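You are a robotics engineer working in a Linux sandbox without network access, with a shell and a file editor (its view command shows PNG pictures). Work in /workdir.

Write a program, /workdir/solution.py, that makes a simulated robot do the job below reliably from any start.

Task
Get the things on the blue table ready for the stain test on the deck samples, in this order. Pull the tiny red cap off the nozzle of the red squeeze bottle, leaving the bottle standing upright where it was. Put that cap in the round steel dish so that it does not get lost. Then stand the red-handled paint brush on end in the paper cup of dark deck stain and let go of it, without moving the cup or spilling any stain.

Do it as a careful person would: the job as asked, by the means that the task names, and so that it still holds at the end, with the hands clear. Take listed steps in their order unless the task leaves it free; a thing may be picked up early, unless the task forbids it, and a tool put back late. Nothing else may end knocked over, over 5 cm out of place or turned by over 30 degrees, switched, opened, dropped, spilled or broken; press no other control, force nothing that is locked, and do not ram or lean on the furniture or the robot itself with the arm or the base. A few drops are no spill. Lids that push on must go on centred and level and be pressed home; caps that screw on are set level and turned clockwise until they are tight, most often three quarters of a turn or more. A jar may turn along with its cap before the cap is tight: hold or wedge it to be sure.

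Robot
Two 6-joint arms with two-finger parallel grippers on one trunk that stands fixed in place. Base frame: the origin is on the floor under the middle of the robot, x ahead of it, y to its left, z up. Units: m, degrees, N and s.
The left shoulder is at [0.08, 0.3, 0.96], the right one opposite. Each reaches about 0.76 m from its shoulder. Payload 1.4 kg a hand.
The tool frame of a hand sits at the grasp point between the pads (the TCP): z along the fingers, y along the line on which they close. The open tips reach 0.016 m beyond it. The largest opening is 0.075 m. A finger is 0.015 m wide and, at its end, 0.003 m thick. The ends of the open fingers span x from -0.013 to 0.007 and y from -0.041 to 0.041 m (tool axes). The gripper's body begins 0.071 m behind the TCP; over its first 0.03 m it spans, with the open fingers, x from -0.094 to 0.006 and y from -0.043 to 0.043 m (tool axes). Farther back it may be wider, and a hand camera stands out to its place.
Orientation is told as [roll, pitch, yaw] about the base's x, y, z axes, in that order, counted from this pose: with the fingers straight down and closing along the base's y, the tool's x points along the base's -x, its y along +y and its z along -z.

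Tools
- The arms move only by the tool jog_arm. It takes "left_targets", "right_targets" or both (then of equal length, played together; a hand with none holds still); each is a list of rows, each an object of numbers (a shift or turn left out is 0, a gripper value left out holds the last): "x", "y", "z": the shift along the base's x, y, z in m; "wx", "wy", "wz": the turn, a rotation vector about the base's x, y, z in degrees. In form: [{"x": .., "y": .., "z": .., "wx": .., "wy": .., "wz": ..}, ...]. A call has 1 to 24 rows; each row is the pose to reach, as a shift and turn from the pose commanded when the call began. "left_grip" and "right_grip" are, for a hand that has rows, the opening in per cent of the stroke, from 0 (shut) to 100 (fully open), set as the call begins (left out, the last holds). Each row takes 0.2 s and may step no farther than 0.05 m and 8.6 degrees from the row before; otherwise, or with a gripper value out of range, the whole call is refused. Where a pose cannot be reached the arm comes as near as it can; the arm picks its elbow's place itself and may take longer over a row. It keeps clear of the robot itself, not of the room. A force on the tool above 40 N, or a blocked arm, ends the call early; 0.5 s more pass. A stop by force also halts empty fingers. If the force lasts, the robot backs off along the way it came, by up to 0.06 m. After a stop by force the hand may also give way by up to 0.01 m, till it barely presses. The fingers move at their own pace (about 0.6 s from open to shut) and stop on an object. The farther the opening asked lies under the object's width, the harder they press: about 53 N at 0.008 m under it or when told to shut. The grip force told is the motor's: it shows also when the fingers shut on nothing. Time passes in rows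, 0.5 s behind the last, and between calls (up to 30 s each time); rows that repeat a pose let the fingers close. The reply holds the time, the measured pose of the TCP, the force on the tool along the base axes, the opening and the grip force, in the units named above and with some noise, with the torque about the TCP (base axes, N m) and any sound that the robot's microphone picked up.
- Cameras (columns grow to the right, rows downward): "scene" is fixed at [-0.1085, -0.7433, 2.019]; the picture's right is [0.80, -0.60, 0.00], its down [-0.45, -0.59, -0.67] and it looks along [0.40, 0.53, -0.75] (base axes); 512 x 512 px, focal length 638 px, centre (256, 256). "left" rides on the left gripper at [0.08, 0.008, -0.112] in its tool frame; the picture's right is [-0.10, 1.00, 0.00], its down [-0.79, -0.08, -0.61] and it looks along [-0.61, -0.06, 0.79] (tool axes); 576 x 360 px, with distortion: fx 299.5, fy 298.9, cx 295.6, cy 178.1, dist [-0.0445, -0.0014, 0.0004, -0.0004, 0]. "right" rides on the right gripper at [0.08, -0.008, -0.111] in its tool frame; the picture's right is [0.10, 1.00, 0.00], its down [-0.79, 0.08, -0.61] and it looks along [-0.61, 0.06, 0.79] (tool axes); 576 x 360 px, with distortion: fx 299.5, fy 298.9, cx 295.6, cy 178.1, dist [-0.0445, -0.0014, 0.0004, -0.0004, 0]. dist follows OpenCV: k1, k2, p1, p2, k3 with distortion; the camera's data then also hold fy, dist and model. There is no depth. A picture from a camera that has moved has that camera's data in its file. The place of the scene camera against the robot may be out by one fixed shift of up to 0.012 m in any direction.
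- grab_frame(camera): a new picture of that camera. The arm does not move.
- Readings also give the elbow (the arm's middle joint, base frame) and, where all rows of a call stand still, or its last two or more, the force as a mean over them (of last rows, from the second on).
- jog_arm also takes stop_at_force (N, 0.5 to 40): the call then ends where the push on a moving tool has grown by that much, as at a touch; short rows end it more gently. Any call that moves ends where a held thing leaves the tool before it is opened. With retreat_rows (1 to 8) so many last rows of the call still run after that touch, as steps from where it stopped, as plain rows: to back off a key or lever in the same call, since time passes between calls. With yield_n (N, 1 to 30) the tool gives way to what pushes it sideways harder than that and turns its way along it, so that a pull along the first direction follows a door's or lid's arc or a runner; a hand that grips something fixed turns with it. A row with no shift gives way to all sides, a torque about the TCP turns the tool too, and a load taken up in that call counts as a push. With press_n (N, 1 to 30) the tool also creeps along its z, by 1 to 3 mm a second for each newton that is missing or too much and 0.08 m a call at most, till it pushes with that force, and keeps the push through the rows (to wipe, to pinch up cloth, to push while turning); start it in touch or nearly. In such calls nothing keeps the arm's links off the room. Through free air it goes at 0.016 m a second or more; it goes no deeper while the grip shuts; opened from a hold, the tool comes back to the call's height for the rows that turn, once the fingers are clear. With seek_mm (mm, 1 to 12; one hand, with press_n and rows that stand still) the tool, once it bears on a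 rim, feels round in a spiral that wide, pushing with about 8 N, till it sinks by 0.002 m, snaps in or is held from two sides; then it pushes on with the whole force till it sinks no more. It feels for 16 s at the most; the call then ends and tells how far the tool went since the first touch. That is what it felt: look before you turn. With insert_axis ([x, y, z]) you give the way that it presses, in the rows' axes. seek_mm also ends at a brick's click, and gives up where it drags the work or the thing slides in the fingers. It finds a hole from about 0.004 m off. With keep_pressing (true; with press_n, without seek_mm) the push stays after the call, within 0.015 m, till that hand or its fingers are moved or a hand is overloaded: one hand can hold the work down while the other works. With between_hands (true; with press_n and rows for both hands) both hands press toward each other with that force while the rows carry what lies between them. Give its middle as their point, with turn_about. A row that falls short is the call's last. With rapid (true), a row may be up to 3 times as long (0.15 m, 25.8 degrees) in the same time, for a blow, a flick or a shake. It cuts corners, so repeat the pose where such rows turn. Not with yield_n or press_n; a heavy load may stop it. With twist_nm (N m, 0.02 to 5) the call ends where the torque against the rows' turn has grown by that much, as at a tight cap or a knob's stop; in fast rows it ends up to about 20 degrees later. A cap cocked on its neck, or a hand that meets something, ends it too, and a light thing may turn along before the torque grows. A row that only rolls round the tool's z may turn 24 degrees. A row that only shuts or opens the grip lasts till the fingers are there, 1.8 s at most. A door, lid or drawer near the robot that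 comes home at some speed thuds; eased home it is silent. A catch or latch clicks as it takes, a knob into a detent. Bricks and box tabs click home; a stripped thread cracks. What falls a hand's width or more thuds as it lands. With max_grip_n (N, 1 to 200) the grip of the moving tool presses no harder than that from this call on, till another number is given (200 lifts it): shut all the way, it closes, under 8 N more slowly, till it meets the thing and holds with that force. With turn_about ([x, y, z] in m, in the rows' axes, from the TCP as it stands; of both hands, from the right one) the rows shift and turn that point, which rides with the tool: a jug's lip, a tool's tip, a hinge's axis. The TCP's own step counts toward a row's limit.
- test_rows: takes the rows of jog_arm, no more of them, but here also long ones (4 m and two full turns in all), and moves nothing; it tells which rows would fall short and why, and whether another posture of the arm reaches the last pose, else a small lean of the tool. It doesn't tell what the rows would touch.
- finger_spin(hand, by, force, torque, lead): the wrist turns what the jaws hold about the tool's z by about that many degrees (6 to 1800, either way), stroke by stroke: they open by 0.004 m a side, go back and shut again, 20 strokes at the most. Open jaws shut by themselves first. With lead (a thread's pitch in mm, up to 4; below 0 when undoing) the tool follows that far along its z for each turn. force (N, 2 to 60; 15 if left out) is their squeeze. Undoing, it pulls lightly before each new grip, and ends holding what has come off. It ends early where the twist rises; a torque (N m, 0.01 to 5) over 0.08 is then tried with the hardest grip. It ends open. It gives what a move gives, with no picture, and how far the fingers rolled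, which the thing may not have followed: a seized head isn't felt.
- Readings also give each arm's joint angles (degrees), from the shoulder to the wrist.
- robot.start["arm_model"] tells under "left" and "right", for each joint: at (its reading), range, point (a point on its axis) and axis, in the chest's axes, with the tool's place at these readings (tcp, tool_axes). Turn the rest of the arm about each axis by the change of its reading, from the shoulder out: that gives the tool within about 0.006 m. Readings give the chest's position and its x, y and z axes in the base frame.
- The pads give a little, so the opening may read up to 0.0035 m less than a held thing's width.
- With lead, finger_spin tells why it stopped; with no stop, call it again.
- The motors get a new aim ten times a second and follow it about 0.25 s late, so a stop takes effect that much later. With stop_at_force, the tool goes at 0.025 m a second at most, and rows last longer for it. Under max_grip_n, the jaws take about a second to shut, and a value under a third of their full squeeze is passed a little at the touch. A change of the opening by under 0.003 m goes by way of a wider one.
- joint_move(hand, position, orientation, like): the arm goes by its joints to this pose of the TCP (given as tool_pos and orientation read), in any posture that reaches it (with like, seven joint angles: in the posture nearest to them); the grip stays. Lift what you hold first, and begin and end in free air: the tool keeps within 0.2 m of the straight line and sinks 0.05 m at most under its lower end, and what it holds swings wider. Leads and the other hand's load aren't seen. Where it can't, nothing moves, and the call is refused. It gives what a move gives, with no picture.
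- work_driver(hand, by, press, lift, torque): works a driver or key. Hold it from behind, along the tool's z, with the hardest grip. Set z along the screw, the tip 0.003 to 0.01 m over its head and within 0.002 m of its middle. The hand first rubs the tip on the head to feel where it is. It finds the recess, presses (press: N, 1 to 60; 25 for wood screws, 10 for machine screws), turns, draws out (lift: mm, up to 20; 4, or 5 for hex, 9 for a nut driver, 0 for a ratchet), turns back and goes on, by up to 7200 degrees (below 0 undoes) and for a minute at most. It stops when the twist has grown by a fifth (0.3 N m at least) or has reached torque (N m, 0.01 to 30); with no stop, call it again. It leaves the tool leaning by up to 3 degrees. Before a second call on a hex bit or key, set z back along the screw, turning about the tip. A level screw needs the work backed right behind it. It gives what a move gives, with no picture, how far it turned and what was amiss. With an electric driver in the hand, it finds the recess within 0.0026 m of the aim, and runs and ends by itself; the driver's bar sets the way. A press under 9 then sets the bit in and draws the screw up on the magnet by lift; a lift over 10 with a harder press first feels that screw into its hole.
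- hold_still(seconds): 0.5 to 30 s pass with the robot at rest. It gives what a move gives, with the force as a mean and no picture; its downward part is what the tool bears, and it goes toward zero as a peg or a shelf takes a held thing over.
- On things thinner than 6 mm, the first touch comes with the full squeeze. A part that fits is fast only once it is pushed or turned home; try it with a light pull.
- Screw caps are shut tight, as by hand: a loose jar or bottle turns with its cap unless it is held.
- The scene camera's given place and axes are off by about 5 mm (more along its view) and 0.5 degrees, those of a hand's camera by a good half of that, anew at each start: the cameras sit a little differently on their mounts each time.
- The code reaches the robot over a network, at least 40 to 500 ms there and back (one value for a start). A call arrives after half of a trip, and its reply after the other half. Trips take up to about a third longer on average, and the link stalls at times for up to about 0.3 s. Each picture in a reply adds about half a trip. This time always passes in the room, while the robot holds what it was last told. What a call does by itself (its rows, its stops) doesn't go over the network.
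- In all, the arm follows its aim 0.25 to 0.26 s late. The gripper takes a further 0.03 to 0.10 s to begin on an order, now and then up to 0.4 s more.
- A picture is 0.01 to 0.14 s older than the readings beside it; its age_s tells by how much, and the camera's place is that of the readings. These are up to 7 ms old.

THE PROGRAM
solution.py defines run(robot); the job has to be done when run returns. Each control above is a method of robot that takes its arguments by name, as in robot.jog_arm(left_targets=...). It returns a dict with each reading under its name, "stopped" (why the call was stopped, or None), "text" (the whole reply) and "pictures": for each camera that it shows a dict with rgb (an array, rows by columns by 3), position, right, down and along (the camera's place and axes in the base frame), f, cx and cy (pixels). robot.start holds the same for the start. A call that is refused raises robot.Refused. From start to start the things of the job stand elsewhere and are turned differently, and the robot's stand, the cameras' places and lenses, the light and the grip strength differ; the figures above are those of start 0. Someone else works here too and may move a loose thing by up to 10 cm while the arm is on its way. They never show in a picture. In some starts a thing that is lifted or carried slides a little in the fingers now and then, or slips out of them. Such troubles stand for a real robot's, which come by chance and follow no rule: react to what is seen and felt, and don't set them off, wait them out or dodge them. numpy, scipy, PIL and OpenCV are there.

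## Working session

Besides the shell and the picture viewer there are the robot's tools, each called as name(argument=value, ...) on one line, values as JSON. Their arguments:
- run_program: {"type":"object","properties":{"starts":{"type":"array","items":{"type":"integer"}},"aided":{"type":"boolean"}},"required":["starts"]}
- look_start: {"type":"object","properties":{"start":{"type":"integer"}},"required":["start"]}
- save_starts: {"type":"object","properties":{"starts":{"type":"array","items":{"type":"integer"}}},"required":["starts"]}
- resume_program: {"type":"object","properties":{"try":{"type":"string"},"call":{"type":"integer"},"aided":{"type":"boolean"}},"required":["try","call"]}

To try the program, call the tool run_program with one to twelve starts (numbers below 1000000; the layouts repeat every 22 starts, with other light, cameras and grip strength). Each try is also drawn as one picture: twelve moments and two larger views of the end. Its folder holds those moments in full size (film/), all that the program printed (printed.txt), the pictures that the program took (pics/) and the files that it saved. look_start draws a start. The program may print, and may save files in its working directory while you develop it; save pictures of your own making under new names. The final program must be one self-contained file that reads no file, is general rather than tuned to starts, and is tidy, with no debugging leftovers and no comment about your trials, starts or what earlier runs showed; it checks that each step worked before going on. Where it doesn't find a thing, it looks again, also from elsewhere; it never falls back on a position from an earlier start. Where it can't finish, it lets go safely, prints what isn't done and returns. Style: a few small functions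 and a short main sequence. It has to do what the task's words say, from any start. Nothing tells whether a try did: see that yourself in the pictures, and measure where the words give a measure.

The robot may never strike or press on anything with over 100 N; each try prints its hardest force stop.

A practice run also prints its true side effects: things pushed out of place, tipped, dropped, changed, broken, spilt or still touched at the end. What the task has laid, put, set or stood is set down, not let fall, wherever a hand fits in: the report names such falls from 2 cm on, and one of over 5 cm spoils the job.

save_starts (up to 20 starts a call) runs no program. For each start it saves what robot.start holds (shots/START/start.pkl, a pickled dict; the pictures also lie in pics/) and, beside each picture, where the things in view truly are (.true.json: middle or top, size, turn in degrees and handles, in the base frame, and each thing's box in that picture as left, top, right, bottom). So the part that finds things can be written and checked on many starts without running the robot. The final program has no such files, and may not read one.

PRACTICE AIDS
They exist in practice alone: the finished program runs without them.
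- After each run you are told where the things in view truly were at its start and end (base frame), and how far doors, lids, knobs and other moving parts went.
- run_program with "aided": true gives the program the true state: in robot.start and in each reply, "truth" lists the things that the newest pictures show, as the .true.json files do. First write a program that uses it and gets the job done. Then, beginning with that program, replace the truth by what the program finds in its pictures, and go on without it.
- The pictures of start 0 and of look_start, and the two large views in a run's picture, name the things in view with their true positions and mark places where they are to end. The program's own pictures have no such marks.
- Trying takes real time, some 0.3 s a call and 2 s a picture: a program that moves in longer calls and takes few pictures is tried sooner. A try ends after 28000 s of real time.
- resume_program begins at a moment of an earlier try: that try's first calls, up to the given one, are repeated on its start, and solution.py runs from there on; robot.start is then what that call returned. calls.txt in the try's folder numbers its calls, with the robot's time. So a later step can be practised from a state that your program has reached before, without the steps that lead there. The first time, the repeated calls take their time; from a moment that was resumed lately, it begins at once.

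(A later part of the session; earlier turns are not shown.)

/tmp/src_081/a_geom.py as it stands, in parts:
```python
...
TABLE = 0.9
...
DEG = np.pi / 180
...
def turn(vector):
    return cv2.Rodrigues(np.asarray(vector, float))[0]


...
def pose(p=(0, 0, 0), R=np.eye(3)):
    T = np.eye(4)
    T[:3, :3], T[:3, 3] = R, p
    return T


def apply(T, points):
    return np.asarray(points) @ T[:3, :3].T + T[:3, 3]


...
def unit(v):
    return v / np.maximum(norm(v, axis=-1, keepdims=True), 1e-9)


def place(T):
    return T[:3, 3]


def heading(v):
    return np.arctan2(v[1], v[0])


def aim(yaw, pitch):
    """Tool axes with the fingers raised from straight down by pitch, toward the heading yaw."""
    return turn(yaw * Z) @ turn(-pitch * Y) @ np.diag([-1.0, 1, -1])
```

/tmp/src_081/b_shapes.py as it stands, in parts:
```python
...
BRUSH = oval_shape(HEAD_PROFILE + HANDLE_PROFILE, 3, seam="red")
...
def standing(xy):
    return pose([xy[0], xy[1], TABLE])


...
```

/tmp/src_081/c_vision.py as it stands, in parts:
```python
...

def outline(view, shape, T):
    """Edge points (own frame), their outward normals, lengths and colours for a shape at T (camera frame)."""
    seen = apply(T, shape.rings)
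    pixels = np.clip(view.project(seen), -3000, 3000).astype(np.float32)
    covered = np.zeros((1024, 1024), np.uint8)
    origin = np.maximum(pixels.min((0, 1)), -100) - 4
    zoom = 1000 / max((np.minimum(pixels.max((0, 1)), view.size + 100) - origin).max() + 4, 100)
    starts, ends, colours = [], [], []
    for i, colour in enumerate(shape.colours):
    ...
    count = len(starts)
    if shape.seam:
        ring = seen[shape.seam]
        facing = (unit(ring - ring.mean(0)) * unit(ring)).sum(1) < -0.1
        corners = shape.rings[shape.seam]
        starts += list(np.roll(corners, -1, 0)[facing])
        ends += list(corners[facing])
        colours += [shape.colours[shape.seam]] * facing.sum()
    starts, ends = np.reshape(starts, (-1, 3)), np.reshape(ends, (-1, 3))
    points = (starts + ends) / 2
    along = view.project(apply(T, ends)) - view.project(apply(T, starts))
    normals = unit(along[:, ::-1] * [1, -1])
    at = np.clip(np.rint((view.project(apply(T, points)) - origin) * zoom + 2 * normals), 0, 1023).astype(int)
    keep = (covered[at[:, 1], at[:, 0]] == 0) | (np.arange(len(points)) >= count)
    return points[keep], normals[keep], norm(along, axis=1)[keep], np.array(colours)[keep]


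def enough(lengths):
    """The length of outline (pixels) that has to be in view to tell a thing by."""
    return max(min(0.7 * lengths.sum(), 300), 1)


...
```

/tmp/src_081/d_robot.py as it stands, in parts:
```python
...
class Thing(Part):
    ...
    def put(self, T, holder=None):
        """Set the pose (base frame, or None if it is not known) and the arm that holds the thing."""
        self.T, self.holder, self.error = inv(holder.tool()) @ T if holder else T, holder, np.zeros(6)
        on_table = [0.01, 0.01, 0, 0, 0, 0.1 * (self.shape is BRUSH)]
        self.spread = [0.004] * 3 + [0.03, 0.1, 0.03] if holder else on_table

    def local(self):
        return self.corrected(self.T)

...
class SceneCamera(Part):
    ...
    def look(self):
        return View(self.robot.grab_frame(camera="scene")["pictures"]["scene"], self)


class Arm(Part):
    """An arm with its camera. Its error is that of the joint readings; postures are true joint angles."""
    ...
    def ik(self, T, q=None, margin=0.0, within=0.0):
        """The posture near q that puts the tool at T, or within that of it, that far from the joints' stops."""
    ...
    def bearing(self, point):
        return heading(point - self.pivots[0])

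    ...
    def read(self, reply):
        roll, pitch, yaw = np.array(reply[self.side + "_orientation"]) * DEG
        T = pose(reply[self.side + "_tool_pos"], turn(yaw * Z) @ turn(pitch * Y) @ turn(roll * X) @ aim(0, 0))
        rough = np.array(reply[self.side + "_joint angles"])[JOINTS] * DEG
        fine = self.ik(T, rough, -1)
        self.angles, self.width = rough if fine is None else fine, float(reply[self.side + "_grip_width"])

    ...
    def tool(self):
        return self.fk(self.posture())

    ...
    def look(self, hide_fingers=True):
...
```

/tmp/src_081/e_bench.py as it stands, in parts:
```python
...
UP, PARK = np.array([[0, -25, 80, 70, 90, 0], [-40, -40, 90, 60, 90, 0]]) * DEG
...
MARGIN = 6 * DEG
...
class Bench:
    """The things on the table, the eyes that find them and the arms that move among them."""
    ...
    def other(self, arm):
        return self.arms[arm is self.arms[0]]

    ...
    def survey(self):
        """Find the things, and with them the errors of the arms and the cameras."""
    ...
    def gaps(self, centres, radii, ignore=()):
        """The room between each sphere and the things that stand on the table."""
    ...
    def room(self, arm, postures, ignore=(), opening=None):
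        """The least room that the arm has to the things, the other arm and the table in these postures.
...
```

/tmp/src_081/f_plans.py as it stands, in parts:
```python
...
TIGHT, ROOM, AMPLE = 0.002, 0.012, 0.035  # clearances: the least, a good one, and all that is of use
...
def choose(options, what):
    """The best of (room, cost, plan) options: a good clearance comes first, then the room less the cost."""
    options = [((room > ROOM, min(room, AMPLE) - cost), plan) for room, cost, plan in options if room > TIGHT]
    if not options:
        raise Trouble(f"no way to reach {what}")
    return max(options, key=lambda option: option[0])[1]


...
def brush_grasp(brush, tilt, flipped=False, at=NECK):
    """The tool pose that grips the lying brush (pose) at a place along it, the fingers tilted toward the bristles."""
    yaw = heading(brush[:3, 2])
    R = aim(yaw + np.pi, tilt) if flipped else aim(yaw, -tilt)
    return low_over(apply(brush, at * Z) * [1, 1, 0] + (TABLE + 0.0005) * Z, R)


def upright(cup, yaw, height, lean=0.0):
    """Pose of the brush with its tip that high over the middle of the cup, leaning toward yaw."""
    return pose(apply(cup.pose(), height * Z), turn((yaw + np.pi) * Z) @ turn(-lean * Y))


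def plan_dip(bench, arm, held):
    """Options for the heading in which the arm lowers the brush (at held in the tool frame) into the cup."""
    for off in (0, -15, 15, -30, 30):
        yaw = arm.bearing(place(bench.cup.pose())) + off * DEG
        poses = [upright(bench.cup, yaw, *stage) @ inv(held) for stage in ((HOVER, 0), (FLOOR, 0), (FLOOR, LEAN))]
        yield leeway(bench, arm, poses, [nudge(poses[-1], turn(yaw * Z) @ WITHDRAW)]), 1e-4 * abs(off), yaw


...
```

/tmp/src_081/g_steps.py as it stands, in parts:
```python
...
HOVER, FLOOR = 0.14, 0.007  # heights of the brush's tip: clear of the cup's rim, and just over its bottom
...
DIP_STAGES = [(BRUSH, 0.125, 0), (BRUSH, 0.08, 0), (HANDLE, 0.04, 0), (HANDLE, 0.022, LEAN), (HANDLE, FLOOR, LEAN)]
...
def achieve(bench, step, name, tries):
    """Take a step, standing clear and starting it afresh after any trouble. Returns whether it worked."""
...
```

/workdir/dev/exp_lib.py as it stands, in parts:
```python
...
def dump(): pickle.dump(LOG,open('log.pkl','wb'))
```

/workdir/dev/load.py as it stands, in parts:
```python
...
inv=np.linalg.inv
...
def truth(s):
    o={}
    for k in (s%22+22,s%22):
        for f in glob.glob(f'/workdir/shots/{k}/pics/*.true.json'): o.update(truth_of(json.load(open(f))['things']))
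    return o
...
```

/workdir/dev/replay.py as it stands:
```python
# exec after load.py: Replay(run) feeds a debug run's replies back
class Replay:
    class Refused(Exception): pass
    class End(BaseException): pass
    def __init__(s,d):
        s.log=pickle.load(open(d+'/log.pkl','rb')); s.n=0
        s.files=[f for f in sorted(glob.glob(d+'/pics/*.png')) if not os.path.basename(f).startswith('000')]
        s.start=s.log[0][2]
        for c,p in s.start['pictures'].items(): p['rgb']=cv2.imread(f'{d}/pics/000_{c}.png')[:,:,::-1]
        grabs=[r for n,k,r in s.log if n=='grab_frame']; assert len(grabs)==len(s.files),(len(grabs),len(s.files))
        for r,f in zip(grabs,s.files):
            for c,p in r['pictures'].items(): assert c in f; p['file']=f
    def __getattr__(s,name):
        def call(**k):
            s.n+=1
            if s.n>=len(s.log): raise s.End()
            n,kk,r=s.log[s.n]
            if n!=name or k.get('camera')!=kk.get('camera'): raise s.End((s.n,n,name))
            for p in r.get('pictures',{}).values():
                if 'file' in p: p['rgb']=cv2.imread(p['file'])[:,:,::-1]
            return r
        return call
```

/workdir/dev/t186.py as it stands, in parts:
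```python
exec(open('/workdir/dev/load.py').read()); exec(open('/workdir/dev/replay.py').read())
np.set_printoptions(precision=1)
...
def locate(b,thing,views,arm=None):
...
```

run_program(starts=[186,183,184,169,148,161,154,146,171,181,158,147], aided=true)

```text
start 186: the program ran to its end; ended at 93 s after 73 calls; force stops 0; side effects: none; picture: runs/083_start186/film.png
truly, at the start (base frame, m): red squeeze bottle middle [0.704, 0.296, 1.006], turned -103.0 degrees; nozzle cap middle [0.704, 0.296, 1.119], turned -103.0 degrees; steel parts dish middle [0.525, 0.231, 0.921], turned 172.0 degrees; paint brush middle [0.377, -0.138, 0.908], turned 105.0 degrees; stain cup top [0.578, -0.197, 0.905], turned -7.0 degrees; cup of deck stain middle [0.578, -0.197, 0.956], turned -7.0 degrees
truly, at the end (base frame, m): red squeeze bottle middle [0.704, 0.296, 1.006], turned -103.0 degrees; nozzle cap middle [0.704, 0.296, 1.119], turned -103.0 degrees; steel parts dish middle [0.525, 0.231, 0.921], turned 172.0 degrees; paint brush middle [0.61, -0.198, 1.009], turned -173.0 degrees; stain cup top [0.58, -0.201, 0.905], turned -7.0 degrees; cup of deck stain middle [0.58, -0.201, 0.956], turned -7.0 degrees; red can cap middle [0.808, 0.162, 1.082], turned -165.0 degrees; spray paint can middle [0.808, 0.162, 0.991], turned -165.0 degrees
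True

start 183: the program ran to its end; ended at 108 s after 72 calls; force stops 0; side effects: none; picture: runs/083_start183/film.png
truly, at the start (base frame, m): red squeeze bottle middle [0.698, 0.028, 1.006], turned 141.0 degrees; nozzle cap middle [0.698, 0.028, 1.119], turned 141.0 degrees; steel parts dish middle [0.392, 0.229, 0.921], turned 80.0 degrees; paint brush middle [0.468, -0.124, 0.908], turned -33.0 degrees; cup of deck stain middle [0.565, -0.3, 0.956], turned 87.0 degrees
truly, at the end (base frame, m): red squeeze bottle middle [0.698, 0.028, 1.006], turned 141.0 degrees; nozzle cap middle [0.698, 0.028, 1.119], turned 141.0 degrees; steel parts dish middle [0.392, 0.229, 0.921], turned 80.0 degrees; paint brush middle [0.595, -0.301, 1.009], turned 178.0 degrees; stain cup top [0.565, -0.3, 0.905], turned 87.0 degrees; cup of deck stain middle [0.565, -0.3, 0.956], turned 87.0 degrees; plastic deck sample middle [0.877, -0.112, 0.988], turned -89.0 degrees
truly, parts that move: stain remover spray trigger turns from 0 (shut) to 20 (open) degrees: -0 at the start, -0 to -0 on the way, -0 at the end
True

start 184: the program ran to its end; ended at 155 s after 101 calls; force stops 0; side effects: none; picture: runs/083_start184/film.png
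truly, at the start (base frame, m): red squeeze bottle middle [0.679, 0.071, 1.006], turned -134.0 degrees; nozzle cap middle [0.679, 0.071, 1.119], turned -134.0 degrees; steel parts dish middle [0.433, 0.167, 0.921], turned -10.0 degrees; paint brush middle [0.494, -0.077, 0.908], turned -151.0 degrees; cup of deck stain middle [0.56, -0.338, 0.956], turned 126.0 degrees
truly, at the end (base frame, m): red squeeze bottle middle [0.679, 0.071, 1.006], turned -134.0 degrees; nozzle cap middle [0.679, 0.071, 1.119], turned -134.0 degrees; steel parts dish middle [0.433, 0.167, 0.921], turned -10.0 degrees; paint brush middle [0.589, -0.338, 1.01], turned -179.0 degrees; stain cup top [0.56, -0.338, 0.905], turned 126.0 degrees; cup of deck stain middle [0.56, -0.338, 0.956], turned 126.0 degrees
True

start 169: the program ran to its end; ended at 144 s after 95 calls; force stops 0; side effects: none; picture: runs/083_start169/film.png
truly, at the start (base frame, m): red squeeze bottle middle [0.673, 0.089, 1.006], turned 10.0 degrees; nozzle cap middle [0.673, 0.089, 1.119], turned 10.0 degrees; steel parts dish middle [0.388, 0.155, 0.921], turned -145.0 degrees; paint brush middle [0.393, -0.118, 0.908], turned 70.0 degrees
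truly, at the end (base frame, m): red squeeze bottle middle [0.673, 0.089, 1.006], turned 10.0 degrees; nozzle cap middle [0.673, 0.089, 1.119], turned 10.0 degrees; steel parts dish middle [0.388, 0.155, 0.921], turned -145.0 degrees; paint brush middle [0.66, -0.222, 1.009], turned -174.0 degrees; stain cup top [0.63, -0.225, 0.905], turned 18.0 degrees; cup of deck stain middle [0.63, -0.225, 0.956], turned 18.0 degrees; red can cap middle [0.808, 0.062, 1.082], turned -165.0 degrees; spray paint can middle [0.808, 0.062, 0.991], turned -165.0 degrees; plastic deck sample middle [0.877, -0.212, 0.988], turned -89.0 degrees
truly, parts that move: drill direction switch slides from 0 (shut) to 6 (open) mm: 0 at the start, 0 to 0 on the way, 0 at the end; drill trigger slides from 0 (shut) to 8 (open) mm: -0 at the start, -0 to -0 on the way, -0 at the end
True

start 148: the program ran to its end; ended at 109 s after 80 calls; force stops 0; side effects: none; picture: runs/083_start148/film.png
truly, at the start (base frame, m): red squeeze bottle middle [0.571, -0.044, 1.006], turned 48.0 degrees; nozzle cap middle [0.571, -0.044, 1.119], turned 48.0 degrees; steel parts dish middle [0.372, 0.109, 0.921], turned -35.0 degrees; paint brush middle [0.362, -0.164, 0.908], turned -86.0 degrees; cup of deck stain middle [0.492, -0.307, 0.956], turned -48.0 degrees
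truly, at the end (base frame, m): red squeeze bottle middle [0.571, -0.044, 1.006], turned 48.0 degrees; nozzle cap middle [0.571, -0.044, 1.119], turned 48.0 degrees; steel parts dish middle [0.372, 0.109, 0.921], turned -35.0 degrees; paint brush middle [0.521, -0.306, 1.01], turned -178.0 degrees; stain cup top [0.492, -0.307, 0.905], turned -48.0 degrees; cup of deck stain middle [0.492, -0.307, 0.956], turned -48.0 degrees
at call 28: Could not yet stand: the brush has been moved.
True

start 161: the program ran to its end; ended at 105 s after 76 calls; force stops 0; side effects: none; picture: runs/083_start161/film.png
truly, at the start (base frame, m): red squeeze bottle middle [0.698, 0.028, 1.006], turned 141.0 degrees; nozzle cap middle [0.698, 0.028, 1.119], turned 141.0 degrees; steel parts dish middle [0.392, 0.229, 0.921], turned 80.0 degrees; paint brush middle [0.468, -0.124, 0.908], turned -33.0 degrees; cup of deck stain middle [0.565, -0.3, 0.956], turned 87.0 degrees
truly, at the end (base frame, m): red squeeze bottle middle [0.698, 0.028, 1.006], turned 141.0 degrees; nozzle cap middle [0.698, 0.028, 1.119], turned 141.0 degrees; steel parts dish middle [0.392, 0.229, 0.921], turned 80.0 degrees; paint brush middle [0.595, -0.301, 1.009], turned 179.0 degrees; stain cup top [0.565, -0.3, 0.905], turned 88.0 degrees; cup of deck stain middle [0.565, -0.3, 0.956], turned 88.0 degrees; plastic deck sample middle [0.877, -0.112, 0.988], turned -89.0 degrees
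truly, parts that move: stain remover spray trigger turns from 0 (shut) to 20 (open) degrees: -0 at the start, -0 to -0 on the way, -0 at the end
True

start 154: the program ran to its end; ended at 107 s after 82 calls; force stops 0; side effects: none; picture: runs/083_start154/film.png
truly, at the start (base frame, m): red squeeze bottle middle [0.727, 0.015, 1.006], turned -180.0 degrees; nozzle cap middle [0.727, 0.015, 1.119], turned -180.0 degrees; steel parts dish middle [0.454, 0.183, 0.921], turned 121.0 degrees; paint brush middle [0.442, -0.085, 0.908], turned -28.0 degrees; stain cup top [0.634, -0.24, 0.905], turned 45.0 degrees
truly, at the end (base frame, m): red squeeze bottle middle [0.727, 0.015, 1.006], turned -180.0 degrees; nozzle cap middle [0.727, 0.015, 1.119], turned -180.0 degrees; steel parts dish middle [0.454, 0.183, 0.921], turned 121.0 degrees; paint brush middle [0.664, -0.237, 1.009], turned -175.0 degrees; stain cup top [0.634, -0.24, 0.905], turned 45.0 degrees; cup of deck stain middle [0.634, -0.24, 0.956], turned 45.0 degrees; plastic deck sample middle [0.877, -0.162, 0.988], turned -89.0 degrees; red can cap middle [0.808, 0.112, 1.082], turned -165.0 degrees; spray paint can middle [0.808, 0.112, 0.991], turned -165.0 degrees; treated pine sample middle [0.877, -0.308, 0.988], turned -90.0 degrees
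truly, parts that move: stain remover spray trigger turns from 0 (shut) to 20 (open) degrees: -0 at the start, -0 to -0 on the way, -0 at the end
True

start 146: the program ran to its end; ended at 198 s after 128 calls; force stops 0; side effects: none; picture: runs/083_start146/film.png
truly, at the start (base frame, m): red squeeze bottle middle [0.652, -0.12, 1.006], turned 26.0 degrees; nozzle cap middle [0.652, -0.12, 1.119], turned 26.0 degrees; steel parts dish middle [0.417, 0.129, 0.921], turned -141.0 degrees; paint brush middle [0.512, -0.285, 0.908], turned 24.0 degrees; cup of deck stain middle [0.582, -0.429, 0.956], turned -145.0 degrees
truly, at the end (base frame, m): red squeeze bottle middle [0.652, -0.12, 1.006], turned 26.0 degrees; nozzle cap middle [0.652, -0.12, 1.119], turned 26.0 degrees; steel parts dish middle [0.417, 0.129, 0.921], turned -141.0 degrees; paint brush middle [0.61, -0.436, 1.01], turned 167.0 degrees; stain cup top [0.582, -0.429, 0.905], turned -145.0 degrees; cup of deck stain middle [0.582, -0.429, 0.956], turned -145.0 degrees
truly, parts that move: stain remover spray trigger turns from 0 (shut) to 20 (open) degrees: -0 at the start, -0 to -0 on the way, -0 at the end
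at call 28: Could not yet stand: the brush has been moved.
at call 49: Could not yet stand: the brush slipped out of the fingers.
True

start 171: the program ran to its end; ended at 160 s after 104 calls; force stops 0; side effects: none; picture: runs/083_start171/film.png
truly, at the start (base frame, m): red squeeze bottle middle [0.659, 0.153, 1.006], turned 84.0 degrees; nozzle cap middle [0.659, 0.153, 1.119], turned 84.0 degrees; steel parts dish middle [0.484, 0.243, 0.921], turned 171.0 degrees; paint brush middle [0.363, -0.18, 0.908], turned 73.0 degrees; cup of deck stain middle [0.598, -0.227, 0.956], turned -161.0 degrees
truly, at the end (base frame, m): red squeeze bottle middle [0.659, 0.153, 1.006], turned 84.0 degrees; nozzle cap middle [0.659, 0.153, 1.119], turned 84.0 degrees; steel parts dish middle [0.484, 0.243, 0.921], turned 171.0 degrees; paint brush middle [0.628, -0.224, 1.009], turned -174.0 degrees; stain cup top [0.598, -0.227, 0.905], turned -161.0 degrees; cup of deck stain middle [0.598, -0.227, 0.956], turned -161.0 degrees; plastic deck sample middle [0.877, -0.112, 0.988], turned -89.0 degrees; red can cap middle [0.808, 0.162, 1.082], turned -165.0 degrees; spray paint can middle [0.808, 0.162, 0.991], turned -165.0 degrees
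truly, parts that move: stain remover spray trigger turns from 0 (shut) to 20 (open) degrees: -0 at the start, -0 to -0 on the way, -0 at the end
at call 28: Could not yet stand: the brush has been moved.
True

start 181: the program ran to its end; ended at 96 s after 70 calls; force stops 0; side effects: none; picture: runs/083_start181/film.png
truly, at the start (base frame, m): red squeeze bottle middle [0.604, -0.018, 1.006], turned -77.0 degrees; nozzle cap middle [0.604, -0.018, 1.119], turned -77.0 degrees; steel parts dish middle [0.44, 0.014, 0.921], turned -155.0 degrees; paint brush middle [0.495, -0.246, 0.908], turned -138.0 degrees; stain cup top [0.526, -0.417, 0.905], turned -127.0 degrees; cup of deck stain middle [0.526, -0.417, 0.956], turned -127.0 degrees
truly, at the end (base frame, m): red squeeze bottle middle [0.604, -0.018, 1.006], turned -77.0 degrees; nozzle cap middle [0.604, -0.018, 1.119], turned -77.0 degrees; steel parts dish middle [0.44, 0.014, 0.921], turned -155.0 degrees; paint brush middle [0.556, -0.422, 1.009], turned 170.0 degrees; stain cup top [0.526, -0.417, 0.905], turned -127.0 degrees; cup of deck stain middle [0.526, -0.417, 0.956], turned -127.0 degrees
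True

start 158: the program ran to its end; ended at 122 s after 84 calls; force stops 0; side effects: none; picture: runs/083_start158/film.png
truly, at the start (base frame, m): red squeeze bottle middle [0.723, 0.073, 1.006], turned 103.0 degrees; nozzle cap middle [0.723, 0.073, 1.119], turned 103.0 degrees; steel parts dish middle [0.381, 0.248, 0.921], turned -48.0 degrees; paint brush middle [0.4, -0.124, 0.908], turned -97.0 degrees; stain cup top [0.669, -0.198, 0.905], turned -17.0 degrees
truly, at the end (base frame, m): red squeeze bottle middle [0.723, 0.073, 1.006], turned 103.0 degrees; nozzle cap middle [0.723, 0.073, 1.119], turned 103.0 degrees; steel parts dish middle [0.381, 0.248, 0.921], turned -48.0 degrees; paint brush middle [0.697, -0.192, 1.01], turned -168.0 degrees; stain cup top [0.669, -0.198, 0.905], turned -17.0 degrees; cup of deck stain middle [0.669, -0.198, 0.956], turned -17.0 degrees; plastic deck sample middle [0.877, -0.112, 0.988], turned -89.0 degrees; red can cap middle [0.808, 0.162, 1.082], turned -165.0 degrees; spray paint can middle [0.808, 0.162, 0.991], turned -165.0 degrees; treated pine sample middle [0.877, -0.258, 0.988], turned -90.0 degrees; pine plank middle [0.882, -0.267, 0.957], turned -90.0 degrees; pine plank middle [0.881, -0.268, 0.919], turned -90.0 degrees
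truly, parts that move: stain remover spray trigger turns from 0 (shut) to 20 (open) degrees: -0 at the start, -0 to -0 on the way, -0 at the end; drill direction switch slides from 0 (shut) to 6 (open) mm: 0 at the start, 0 to 0 on the way, 0 at the end
True

start 147: the program ran to its end; ended at 139 s after 98 calls; force stops 0; side effects: none; picture: runs/083_start147/film.png
truly, at the start (base frame, m): red squeeze bottle middle [0.673, 0.089, 1.006], turned 10.0 degrees; nozzle cap middle [0.673, 0.089, 1.119], turned 10.0 degrees; steel parts dish middle [0.388, 0.155, 0.921], turned -145.0 degrees; paint brush middle [0.393, -0.118, 0.908], turned 70.0 degrees
truly, at the end (base frame, m): red squeeze bottle middle [0.673, 0.089, 1.006], turned 10.0 degrees; nozzle cap middle [0.673, 0.089, 1.119], turned 10.0 degrees; steel parts dish middle [0.388, 0.155, 0.921], turned -145.0 degrees; paint brush middle [0.659, -0.221, 1.009], turned -171.0 degrees; stain cup top [0.63, -0.225, 0.905], turned 18.0 degrees; cup of deck stain middle [0.63, -0.225, 0.956], turned 18.0 degrees; red can cap middle [0.808, 0.062, 1.082], turned -165.0 degrees; spray paint can middle [0.808, 0.062, 0.991], turned -165.0 degrees; plastic deck sample middle [0.877, -0.212, 0.988], turned -89.0 degrees
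True
```

```bash
cd /workdir && cp /tmp/solution_081.py solution.py; python3 - <<'E'
import pickle
L=pickle.load(open('runs/083_start186/log.pkl','rb'))
for i,(n,k,r) in enumerate(L[38:58],38):
    t=r.get('truth'); 
    if t and n=='grab_frame':
        t=t['things'] if isinstance(t,dict) and 'things' in t else t
        print(i,k,[ {a:b for a,b in x.items() if a not in('name','box')} for x in t if x['name'].startswith('paint b')])
E
```

```text
40 {'camera': 'left'} [{'centre': [0.578, -0.198, 1.132], 'size': [0.22, 0.051, 0.017], 'yaw': -124.0, 'tilt': 88, 'foot_top_z': [1.021, 1.243], 'handles': [[0.581, -0.196, 1.197]]}]
41 {'camera': 'scene'} [{'centre': [0.578, -0.198, 1.132], 'size': [0.22, 0.051, 0.017], 'yaw': -124.0, 'tilt': 88, 'foot_top_z': [1.021, 1.243], 'handles': [[0.581, -0.196, 1.197]]}]
42 {'camera': 'right'} [{'centre': [0.578, -0.198, 1.132], 'size': [0.22, 0.051, 0.017], 'yaw': -124.0, 'tilt': 88, 'foot_top_z': [1.021, 1.243], 'handles': [[0.581, -0.196, 1.197]]}]
46 {'camera': 'left'} [{'centre': [0.583, -0.2, 1.132], 'size': [0.22, 0.051, 0.017], 'yaw': -70.0, 'tilt': 90, 'foot_top_z': [1.021, 1.243], 'handles': [[0.582, -0.198, 1.196]]}]
47 {'camera': 'scene'} [{'centre': [0.583, -0.2, 1.132], 'size': [0.22, 0.051, 0.017], 'yaw': -70.0, 'tilt': 90, 'foot_top_z': [1.021, 1.243], 'handles': [[0.582, -0.198, 1.196]]}]
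48 {'camera': 'right'} [{'centre': [0.583, -0.2, 1.132], 'size': [0.22, 0.051, 0.017], 'yaw': -70.0, 'tilt': 90, 'foot_top_z': [1.021, 1.243], 'handles': [[0.582, -0.198, 1.196]]}]
50 {'camera': 'left'} [{'centre': [0.579, -0.2, 1.087], 'size': [0.22, 0.051, 0.017], 'yaw': -62.0, 'tilt': 90, 'foot_top_z': [0.976, 1.198], 'handles': [[0.579, -0.198, 1.151]]}]
51 {'camera': 'scene'} [{'centre': [0.579, -0.2, 1.087], 'size': [0.22, 0.051, 0.017], 'yaw': -62.0, 'tilt': 90, 'foot_top_z': [0.976, 1.198], 'handles': [[0.579, -0.198, 1.151]]}]
52 {'camera': 'right'} [{'centre': [0.579, -0.2, 1.087], 'size': [0.22, 0.051, 0.017], 'yaw': -62.0, 'tilt': 90, 'foot_top_z': [0.976, 1.198], 'handles': [[0.579, -0.198, 1.151]]}]
56 {'camera': 'left'} [{'centre': [0.581, -0.198, 1.048], 'size': [0.22, 0.051, 0.017], 'yaw': -36.0, 'tilt': 92, 'foot_top_z': [0.937, 1.159], 'handles': [[0.58, -0.197, 1.112]]}]
57 {'camera': 'scene'} [{'centre': [0.581, -0.198, 1.048], 'size': [0.22, 0.051, 0.017], 'yaw': -36.0, 'tilt': 92, 'foot_top_z': [0.937, 1.159], 'handles': [[0.58, -0.197, 1.112]]}]
```

```bash
cd /workdir && python3 - <<'E'
s=open('dev/replay.py').read()
s=s[:s.index('    def __getattr__')]+'''    def __getattr__(s,name):
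        def call(**k):
            if name!='grab_frame':
                if s.n+1<len(s.log) and s.log[s.n+1][0]==name: s.n+=1
                while s.n+1<len(s.log) and s.log[s.n+1][0]==name and s.log[s.n][1].keys()!=k.keys(): s.n+=1
                return dict(next(r for n,kk,r in s.log[s.n::-1] if n!='grab_frame'),stopped=None) if s.log[s.n][0]!=name else s.log[s.n][2]
            s.n+=1
            while s.n<len(s.log) and s.log[s.n][0]!=name:
                for a in s.arms: a.read(s.log[s.n][2]) if a.side+'_targets' in s.log[s.n][1] else 0
                s.n+=1
            if s.n>=len(s.log) or k['camera']!=s.log[s.n][1]['camera']: raise s.End((s.n,k))
            r=s.log[s.n][2]
            for p in r['pictures'].values(): p['rgb']=cv2.imread(p['file'])[:,:,::-1]
            return r
        return call
'''
open('dev/replay.py','w').write(s)
E
cat > dev/tdip.py <<'E'
# tdip.py 'runs/083_*' [patch.py]: replay the dip's fits against the logged truth
import multiprocessing as mp,copy
exec(open('/workdir/dev/load.py').read()); exec(open('/workdir/dev/replay.py').read())
np.set_printoptions(precision=1)
def true_of(R,name,key):
    for n,k,r in R.log[R.n::-1]:
        t=r.get('truth') or []; t=t['things'] if isinstance(t,dict) else t
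        for x in t:
            if x['name'].startswith(name): return x
def record(d):
    """the state at each of the dip's first looks, and the views of all its stages"""
    R=Replay(d); out=dict(stages=[]); _look=Arm.look; _sl=SceneCamera.look; _watch=Bench.watch
    def watch(b,thing,arm,arm_moved=True):
        if thing is b.cup and b.brush.holder:
            if arm_moved: out['stages']=[]; out['bench']=snap(b)
            n=R.n
            while R.log[n+1][0]!='grab_frame': n+=1
            pics=[dict(p,rgb=None) for i in (1,2,3) for p in R.log[n+i][2]['pictures'].values()]
            keep=R.n; R.n=n+3; br=true_of(R,'paint b',0); cup=true_of(R,'stain cup',0); R.n=keep
            c,h=np.array(br['centre']),np.array(br['handles'][0]); ax=unit(h-c)
            out['stages'].append(dict(pics=pics,tip=c-.111*ax,ax=ax,cup=np.r_[cup['top'][:2],TABLE]))
        return _watch(b,thing,arm,arm_moved)
    def snap(b):
        return dict(scene=b.scene.error.copy(),arms=[(a.error.copy(),a.mount.error.copy(),a.width,a.angles.copy()) for a in b.arms],cup=b.cup.pose(),brush=b.brush.local(),side=b.brush.holder.side)
    Bench.watch=watch; b=Bench(R); R.arms=b.arms; globals()['print']=lambda *a:0
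    try: b.survey(); achieve(b,stand_brush,'',4)
    except Replay.End as e: pass
    del globals()['print']; Bench.watch=_watch
    out['start']={k:v for k,v in R.start.items()}; pickle.dump(out,open(d+'/dip.pkl','wb'))
def evaluate(d):
    if not os.path.exists(d+'/dip.pkl'): record(d)
    D=pickle.load(open(d+'/dip.pkl','rb')); S=D['bench']
    class Rb:
        start=D['start']; q=[]
        def grab_frame(s,camera): p=s.q.pop(0); return dict(pictures={camera:dict(p,rgb=cv2.imread(p['file'])[:,:,::-1])})
    R=Rb(); b=Bench(R); b.scene.error=S['scene']
    for a,(e,m,w,q) in zip(b.arms,S['arms']): a.error,a.mount.error,a.width,a.angles,a.spread=e,m,w,q,[0.4*DEG]*6
    arm=b.arms[S['side']=='right']; w=b.other(arm); b.cup.put(S['cup']); b.brush.put(arm.tool()@S['brush'],arm); arm.load=b.brush; rows=[]
    for i,(st,(shape,_,_)) in enumerate(zip(D['stages'],DIP_STAGES)):
        R.q=list(st['pics']); ok=measure(b,arm,w,i,shape)
        T=b.brush.pose(); ax=np.array([np.cross(unit(T[:3,1]*[1,1,0]),Z),unit(T[:3,1]*[1,1,0]),Z])
        rows.append(np.r_[ax@(place(T)-place(b.cup.pose())-(st['tip']-st['cup'])),ax@(st['tip']-st['cup']),ok/1000]*1000)
    az=[heading(np.array(p['along']))/DEG for p in D['stages'][0]['pics'][:2]]
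    return d,np.array(rows),az
def measure(bench,arm,watcher,stage,shape):
    brush,cup=bench.brush,bench.cup
    views, brush.shape = bench.watch(cup, watcher, arm_moved=stage == 0) + [arm.look()], shape
    seen, brush.shape = bench.locate(brush, views, arm), BRUSH
    return seen
if __name__=='__main__':
    ds=sorted(sum((glob.glob(g) for g in sys.argv[1].split(',')),[]))
    with mp.Pool(2) as P: P.map(record,[d for d in ds if not os.path.exists(d+'/dip.pkl')],1)
    for f in sys.argv[2:]: exec(open(f).read())
    with mp.Pool(2) as P: Rs=P.map(evaluate,ds,1)
    for d,r,az in Rs: print(d[5:],'az %4.0f %4.0f'%tuple(az),'err lat',r[:,1],'fore',r[:,0],'z',r[-1:,2],'| true lat',r[:,4],'' if r[:,6].all() else 'UNSEEN')
    E=np.array([r[:,:3] for d,r,az in Rs if len(r)==5]); print('rms lat',np.sqrt((E[...,1]**2).mean(0)),'max',abs(E[...,1]).max(0),'fore',np.sqrt((E[...,0]**2).mean(0)),'z',np.sqrt((E[...,2]**2).mean(0)))
E
time python3 dev/tdip.py 'runs/083_*'
```

```text
083_start146 az  -60  136 err lat [ 0.7 -0.2  0.6  1.3 -1.7] fore [-2.  -2.4 -0.6 -0.2  0.1] z [6.1] | true lat [-3.2  0.  -1.5  2.3  1.4] 
083_start147 az  -47  152 err lat [-2.   0.4 -1.5 -0.2  2. ] fore [ 1.   0.5 -2.5 -1.5  0.2] z [3.7] | true lat [-8.   2.3  2.5  3.2 -1.7] 
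083_start148 az  -58  124 err lat [-0.1  0.4  0.1 -1.7 -0.6] fore [ 0.1 -1.6 -1.3  2.1  0.3] z [2.8] | true lat [-0.1 -0.1 -0.   3.7  1.1] 
083_start154 az  -45  127 err lat [-2.4 -3.6 -2.7 -2.9 -2.2] fore [-1.7 -1.8 -0.5  1.3  0.7] z [3.9] | true lat [4.2 3.6 0.5 2.6 1.4] 
083_start158 az  -42  140 err lat [ 0.1  0.2 -1.1  0.2 -2.5] fore [-1.6 -0.7 -2.5 -0.3  0.7] z [3.6] | true lat [-1.8  0.   3.6  1.   2.5] 
083_start161 az  -53  125 err lat [-0.1 -2.4 -2.  -3.4 -4.7] fore [0.7 2.4 0.7 3.1 6.6] z [3.2] | true lat [4.1 0.7 4.5 4.5 1.8] 
083_start169 az  -47  123 err lat [-0.3 -1.4 -2.6 -1.9 -0.8] fore [-1.5  0.1 -0.5 -0.7  0.1] z [2.8] | true lat [-10.3   1.3   3.8   5.1   0.9] 
083_start171 az  -47  136 err lat [-0.  -2.8 -2.4 -0.9 -3.1] fore [ 0.1  0.6 -0.7  0.8  2.4] z [2.9] | true lat [-3.4  1.9  0.4  3.9  3.3] 
083_start181 az  -62  139 err lat [-0.5  0.8  0.8  0.5  0.1] fore [-0.8 -1.7 -2.2 -1.2 -2.3] z [3.1] | true lat [ 0.9  1.5 -0.4  0.5  1.4] 
083_start183 az  -53  122 err lat [-0.2 -2.7  0.2 -1.6 -4.5] fore [-0.1 -0.5  1.   1.4  3.6] z [3.4] | true lat [ 2.2 -1.   2.1  1.7  1.7] 
083_start184 az  -56  122 err lat [0.  1.6 2.6 2.2 1.6] fore [-3.6 -3.4 -4.3 -4.3 -3.5] z [11.2] | true lat [-8.4  0.9 -1.8 -0.6 -1.4] 
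083_start186 az  -46  121 err lat [-6.  -4.2 -7.7 -6.1 -5. ] fore [1.3 3.  1.3 3.  3.2] z [3.6] | true lat [3.2 7.6 6.5 3.5 4.2] 
rms lat [2.  2.2 2.8 2.5 2.9] max [6.  4.2 7.7 6.1 5. ] fore [1.6 1.9 1.9 2.  2.7] z [4.3 4.4 5.8 4.4 4.8]
real	1m52.113s
user	3m30.030s
sys	0m2.696s
```

```bash
cd /workdir && cat > dev/tlook.py <<'E'
exec(open('/workdir/dev/load.py').read())
class Rb:
    def __init__(s,k): s.start=start(k)
for k in range(22):
    if k==9: continue
    b=Bench(Rb(k)); tr=truth(k)
    for t in b.things: t.put(tr.get(t.name,standing((.63,-.225))))
    for a in b.arms: a.angles=PARK.copy()
    w,arm=b.arms; held=inv(brush_grasp(b.brush.pose(),7*DEG))@b.brush.pose(); yaw=choose(plan_dip(b,arm,held),'')
    arm.angles=arm.ik(upright(b.cup,yaw,HOVER)@inv(held)); arm.width=.024; b.brush.put(arm.tool()@held,arm); arm.load=b.brush
    point=apply(b.cup.pose(),.11*Z); opts=[]
    for off,pitch,distance in itertools.product(range(-60,61,10),(30,42,55),(0.33,0.39,0.46,0.54)):
        R=aim(w.bearing(point)+off*DEG,pitch*DEG); eye=point-distance*R@turn(-27*DEG*Y)@Z
        q=w.ik(pose(eye-R@place(w.lens),R),margin=MARGIN)
        if q is not None:
            sight=b.gaps(np.linspace(eye,point,20),0.02,[b.cup,b.dish]).min()
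            if min(b.room(w,[q])-.02,sight)>ROOM: opts.append((off,distance,pitch))
    print(k,'dip yaw %.0f bearing %.0f'%(yaw/DEG,w.bearing(point)/DEG),{o:min(d for oo,d,p in opts if oo==o) for o in sorted({o for o,_,_ in opts})})
E
python3 dev/tlook.py
```

```text
0 dip yaw 6 bearing -43 {-30: 0.46, -20: 0.39, -10: 0.33, 0: 0.33, 10: 0.33, 20: 0.39}
1 dip yaw 10 bearing -48 {-30: 0.33, -20: 0.33, -10: 0.33, 0: 0.33, 10: 0.33, 20: 0.33, 30: 0.39}
2 dip yaw 10 bearing -40 {-30: 0.39, -20: 0.33, -10: 0.33, 0: 0.33, 10: 0.33, 20: 0.33, 30: 0.54}
3 dip yaw 18 bearing -42 {-40: 0.33, -30: 0.33, -20: 0.33, -10: 0.33, 0: 0.33, 10: 0.33, 20: 0.33, 30: 0.33}
4 dip yaw 10 bearing -39 {-30: 0.46, -20: 0.33, -10: 0.33, 0: 0.33, 10: 0.33, 20: 0.39}
5 dip yaw -14 bearing -57 {-20: 0.46, -10: 0.39, 0: 0.39, 10: 0.39, 20: 0.46}
6 dip yaw -6 bearing -52 {-30: 0.54, -20: 0.39, -10: 0.39, 0: 0.39, 10: 0.39, 20: 0.46}
7 dip yaw 0 bearing -50 {-30: 0.46, -20: 0.33, -10: 0.33, 0: 0.33, 10: 0.33, 20: 0.39, 30: 0.54}
8 dip yaw -4 bearing -52 {-30: 0.46, -20: 0.39, -10: 0.33, 0: 0.33, 10: 0.39, 20: 0.39}
10 dip yaw 11 bearing -44 {-30: 0.33, -20: 0.33, -10: 0.33, 0: 0.33, 10: 0.33, 20: 0.33, 30: 0.39}
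11 dip yaw 5 bearing -40 {-30: 0.54, -20: 0.46, -10: 0.39, 0: 0.39, 10: 0.39, 20: 0.46}
12 dip yaw -2 bearing -45 {-20: 0.46, -10: 0.46, 0: 0.46, 10: 0.46, 20: 0.54}
13 dip yaw 4 bearing -52 {-30: 0.33, -20: 0.33, -10: 0.33, 0: 0.33, 10: 0.33, 20: 0.33, 30: 0.39}
14 dip yaw -14 bearing -54 {-20: 0.54, -10: 0.46, 0: 0.46, 10: 0.46, 20: 0.54}
15 dip yaw 7 bearing -43 {-30: 0.39, -20: 0.33, -10: 0.33, 0: 0.33, 10: 0.33, 20: 0.33, 30: 0.54}
16 dip yaw -1 bearing -55 {-30: 0.46, -20: 0.33, -10: 0.33, 0: 0.33, 10: 0.33, 20: 0.33, 30: 0.46}
17 dip yaw 8 bearing -44 {-30: 0.39, -20: 0.33, -10: 0.33, 0: 0.33, 10: 0.33, 20: 0.33, 30: 0.46}
18 dip yaw 6 bearing -43 {-30: 0.46, -20: 0.39, -10: 0.33, 0: 0.33, 10: 0.33, 20: 0.39}
19 dip yaw 12 bearing -38 {-30: 0.39, -20: 0.33, -10: 0.33, 0: 0.33, 10: 0.33, 20: 0.33, 30: 0.54}
20 dip yaw 13 bearing -45 {-40: 0.33, -30: 0.33, -20: 0.33, -10: 0.33, 0: 0.33, 10: 0.33, 20: 0.33, 30: 0.33}
21 dip yaw 27 bearing -38 {-40: 0.33, -30: 0.33, -20: 0.33, -10: 0.33, 0: 0.33, 10: 0.33, 20: 0.33, 30: 0.33, 40: 0.39}
```

```bash
cd /workdir && mkdir -p /tmp/v && cat > /tmp/v/v1.py <<'E'
_m=measure
def measure(bench,arm,watcher,stage,shape):
    arm.spread=[(0.4 if stage<2 else 0.1)*DEG]*6
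    return _m(bench,arm,watcher,stage,shape)
E
cat > /tmp/v/v1b.py <<'E'
_m=measure
def measure(bench,arm,watcher,stage,shape):
    arm.spread=[(0.4 if stage<1 else 0.1)*DEG]*6
    if stage: bench.brush.spread=[.002]*3+[.005,.01,.005]
    return _m(bench,arm,watcher,stage,shape)
E
python3 - <<'E'
s=open('/workdir/src/c_vision.py').read()
i=s.index('def outline'); j=s.index('def enough')
o=s[i:j].replace('''    starts, ends = np.reshape''','''    if shape is BRUSH:
        k=shape.colours.index("warm"); ring = seen[k]
        facing = (unit(ring - ring.mean(0)) * unit(ring)).sum(1) < -0.1
        corners = shape.rings[k]
        ends += list(np.roll(corners, -1, 0)[facing])
        starts += list(corners[facing])
        colours += ["dark"] * facing.sum()
    starts, ends = np.reshape''')
open('/tmp/v/v2.py','w').write(o)
E
for v in v1 v1b v2; do echo $v; python3 dev/tdip.py 'runs/083_*' /tmp/v/$v.py | cut -c1-130; done
```

```text
v1
083_start146 az  -60  136 err lat [ 0.7 -0.2  0.6  0.8 -0.7] fore [-2.  -2.4 -0.7  1.1  0.7] z [4.6] | true lat [-3.2  0.  -1.5  2
083_start147 az  -47  152 err lat [-2.   0.4 -2.1 -2.2  1.5] fore [ 1.   0.5 -2.   0.3  0.3] z [3.7] | true lat [-8.   2.3  2.5  3
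083_start148 az  -58  124 err lat [-0.1  0.4 -0.  -1.7 -0.2] fore [ 0.1 -1.6 -0.9  2.4  0.5] z [2.9] | true lat [-0.1 -0.1 -0.1  3
083_start154 az  -45  127 err lat [-2.4 -3.6 -1.8 -0.9 -1. ] fore [-1.7 -1.8 -0.4  0.6 -1.2] z [3.7] | true lat [4.2 3.6 0.5 2.6 1
083_start158 az  -42  140 err lat [0.1 0.2 0.1 1.5 1.6] fore [-1.6 -0.7 -3.8 -1.2 -4.3] z [5.8] | true lat [-1.8  0.   3.7  1.   2
083_start161 az  -53  125 err lat [-0.1 -2.4 -1.8 -2.3  0. ] fore [0.7 2.4 0.6 2.3 2.9] z [3.5] | true lat [4.1 0.7 4.5 4.5 1.7] 
083_start169 az  -47  123 err lat [-0.3 -1.4 -3.6 -5.2 -1.4] fore [-1.5  0.1  0.4  2.   0.6] z [2.8] | true lat [-10.3   1.3   3.8
083_start171 az  -47  136 err lat [-0.  -2.8 -2.2 -1.4 -1.3] fore [ 0.1  0.6 -0.4  1.3  1.9] z [3.1] | true lat [-3.4  1.9  0.4  4
083_start181 az  -62  139 err lat [-0.5  0.8  1.1  0.5 -0.3] fore [-0.8 -1.7 -3.9 -5.2 -2. ] z [3.8] | true lat [ 0.9  1.5 -0.4  0
083_start183 az  -53  122 err lat [-0.2 -2.7  0.1 -0.2 -1. ] fore [-0.1 -0.5 -0.8 -1.1 -1.5] z [2.5] | true lat [ 2.2 -1.   2.   1
083_start184 az  -56  122 err lat [0.  1.6 2.7 2.2 1.9] fore [-3.6 -3.4 -4.8 -4.9 -5.2] z [12.2] | true lat [-8.4  0.9 -1.8 -0.6 -
083_start186 az  -46  121 err lat [-6.  -4.2 -7.3 -5.4 -5.2] fore [1.3 3.  1.3 2.8 3.1] z [3.5] | true lat [3.2 7.6 6.5 3.6 4.2] 
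rms lat [2.  2.2 2.7 2.6 1.9] max [6.  4.2 7.3 5.4 5.2] fore [1.6 1.9 2.3 2.6 2.5] z [4.3 4.4 6.3 5.1 5. ]
v1b
083_start146 az  -60  136 err lat [ 0.7 -0.2  0.7  0.3 -1.5] fore [-2.  -2.3 -0.5  1.9  0.9] z [4.2] | true lat [-3.2  0.  -1.5  2
083_start147 az  -47  152 err lat [-2.  -0.2 -2.8 -3.3  0.4] fore [ 1.   1.  -1.1  1.3  0.8] z [3.6] | true lat [-8.   2.4  2.5  3
083_start148 az  -58  124 err lat [-0.1  0.2 -0.3 -1.9 -0.6] fore [ 0.1 -1.4 -0.8  3.   0.7] z [2.8] | true lat [-0.1 -0.   0.1  3
083_start154 az  -45  127 err lat [-2.4 -3.8 -2.1 -1.3 -1.2] fore [-1.7 -1.8 -1.6  0.2 -0.9] z [3.7] | true lat [4.2 3.6 0.5 2.6 1
083_start158 az  -42  140 err lat [ 0.1 -0.1 -1.   0.3  0.1] fore [-1.6 -0.4 -2.5 -0.  -2.5] z [4.] | true lat [-1.8  0.   3.7  1.
083_start161 az  -53  125 err lat [-0.1 -1.5 -0.9 -1.1  0.5] fore [0.7 1.7 0.4 2.1 2.7] z [3.3] | true lat [4.1 0.7 4.5 4.3 1.6] 
083_start169 az  -47  123 err lat [-0.3 -1.4 -4.  -5.8 -2.1] fore [-1.5  0.1  1.3  3.2  1.2] z [2.5] | true lat [-10.3   1.3   3.8
083_start171 az  -47  136 err lat [-0.  -2.3 -1.7 -1.  -1.6] fore [ 0.1  0.4 -0.3  1.4  1.5] z [2.8] | true lat [-3.4  1.9  0.4  3
083_start181 az  -62  139 err lat [-0.5  0.7  0.5 -0.3 -0.8] fore [-0.8 -1.6 -2.  -3.4 -3.2] z [3.9] | true lat [ 0.9  1.5 -0.4  0
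083_start183 az  -53  122 err lat [-0.2 -2.5 -0.1 -0.6 -1.1] fore [-0.1 -0.8 -0.9 -1.4 -1.5] z [2.3] | true lat [ 2.2 -1.   2.   1
083_start184 az  -56  122 err lat [0.  1.1 2.2 1.7 1.7] fore [-3.6 -2.8 -4.1 -4.4 -4.6] z [12.3] | true lat [-8.4  0.9 -1.7 -0.5 -
083_start186 az  -46  121 err lat [-6.  -6.5 -9.1 -7.  -6.5] fore [1.3 4.3 2.7 4.  3.8] z [3.5] | true lat [3.2 7.6 6.5 3.5 4.2] 
rms lat [2.  2.5 3.2 2.9 2.2] max [6.  6.5 9.1 7.  6.5] fore [1.6 1.9 1.9 2.6 2.4] z [4.3 4.2 5.8 4.7 4.8]
v2
083_start146 az  -60  136 err lat [ 0.8  0.   0.7  1.3 -1.7] fore [-2.1 -3.4 -0.7 -0.2  0.1] z [5.9] | true lat [-3.2  0.  -1.5  2
083_start147 az  -47  152 err lat [-1.9  0.6 -1.4 -0.1  2.2] fore [ 0.8  0.  -2.7 -1.7  0.1] z [3.6] | true lat [-8.   2.4  2.5  3
083_start148 az  -58  124 err lat [ 0.6  0.5  0.2 -1.6 -0.5] fore [-0.4 -1.6 -1.3  2.   0.2] z [2.8] | true lat [-0.2 -0.1 -0.   3
083_start154 az  -45  127 err lat [-2.1 -2.6 -2.  -2.2 -1.8] fore [-1.9 -2.5 -0.6  1.1  0.6] z [3.9] | true lat [4.2 3.6 0.5 2.6 1
083_start158 az  -42  140 err lat [ 0.3  0.3 -1.2  0.1 -2.5] fore [-1.4 -0.8 -2.5 -0.4  0.7] z [3.6] | true lat [-1.8  0.   3.6  1
083_start161 az  -53  125 err lat [ 0.1 -2.  -1.9 -3.4 -4.6] fore [0.5 2.  0.7 3.1 6.6] z [3.2] | true lat [4.1 0.7 4.5 4.5 1.8] 
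083_start169 az  -47  123 err lat [-0.  -0.9 -2.3 -1.6 -0.6] fore [-1.5 -0.2 -0.6 -0.9  0. ] z [2.8] | true lat [-10.3   1.3   3.8
083_start171 az  -47  136 err lat [-0.6 -2.7 -2.4 -0.9 -3. ] fore [ 0.9  0.6 -0.8  0.7  2.4] z [2.9] | true lat [-3.4  1.9  0.4  3
083_start181 az  -62  139 err lat [-0.5  0.8  0.9  0.5  0.2] fore [-0.8 -1.8 -2.3 -1.2 -2.4] z [3.1] | true lat [ 0.9  1.5 -0.4  0
083_start183 az  -53  122 err lat [-0.1 -2.3  0.6 -1.4 -4.4] fore [-0.2 -1.   0.9  1.3  3.6] z [3.4] | true lat [ 2.2 -1.   2.1  1
083_start184 az  -56  122 err lat [0.5 1.5 2.7 2.3 1.7] fore [-3.9 -3.2 -4.4 -4.4 -3.6] z [11.2] | true lat [-8.4  0.9 -1.8 -0.6 -
083_start186 az  -46  121 err lat [-4.6 -3.2 -7.1 -5.5 -4.6] fore [0.2 2.5 1.  2.8 2.9] z [3.5] | true lat [3.2 7.6 6.5 3.5 4.2] 
rms lat [1.6 1.8 2.6 2.3 2.8] max [4.6 3.2 7.1 5.5 4.6] fore [1.6 2.  1.9 2.  2.7] z [3.7 4.1 5.8 4.4 4.7]
```

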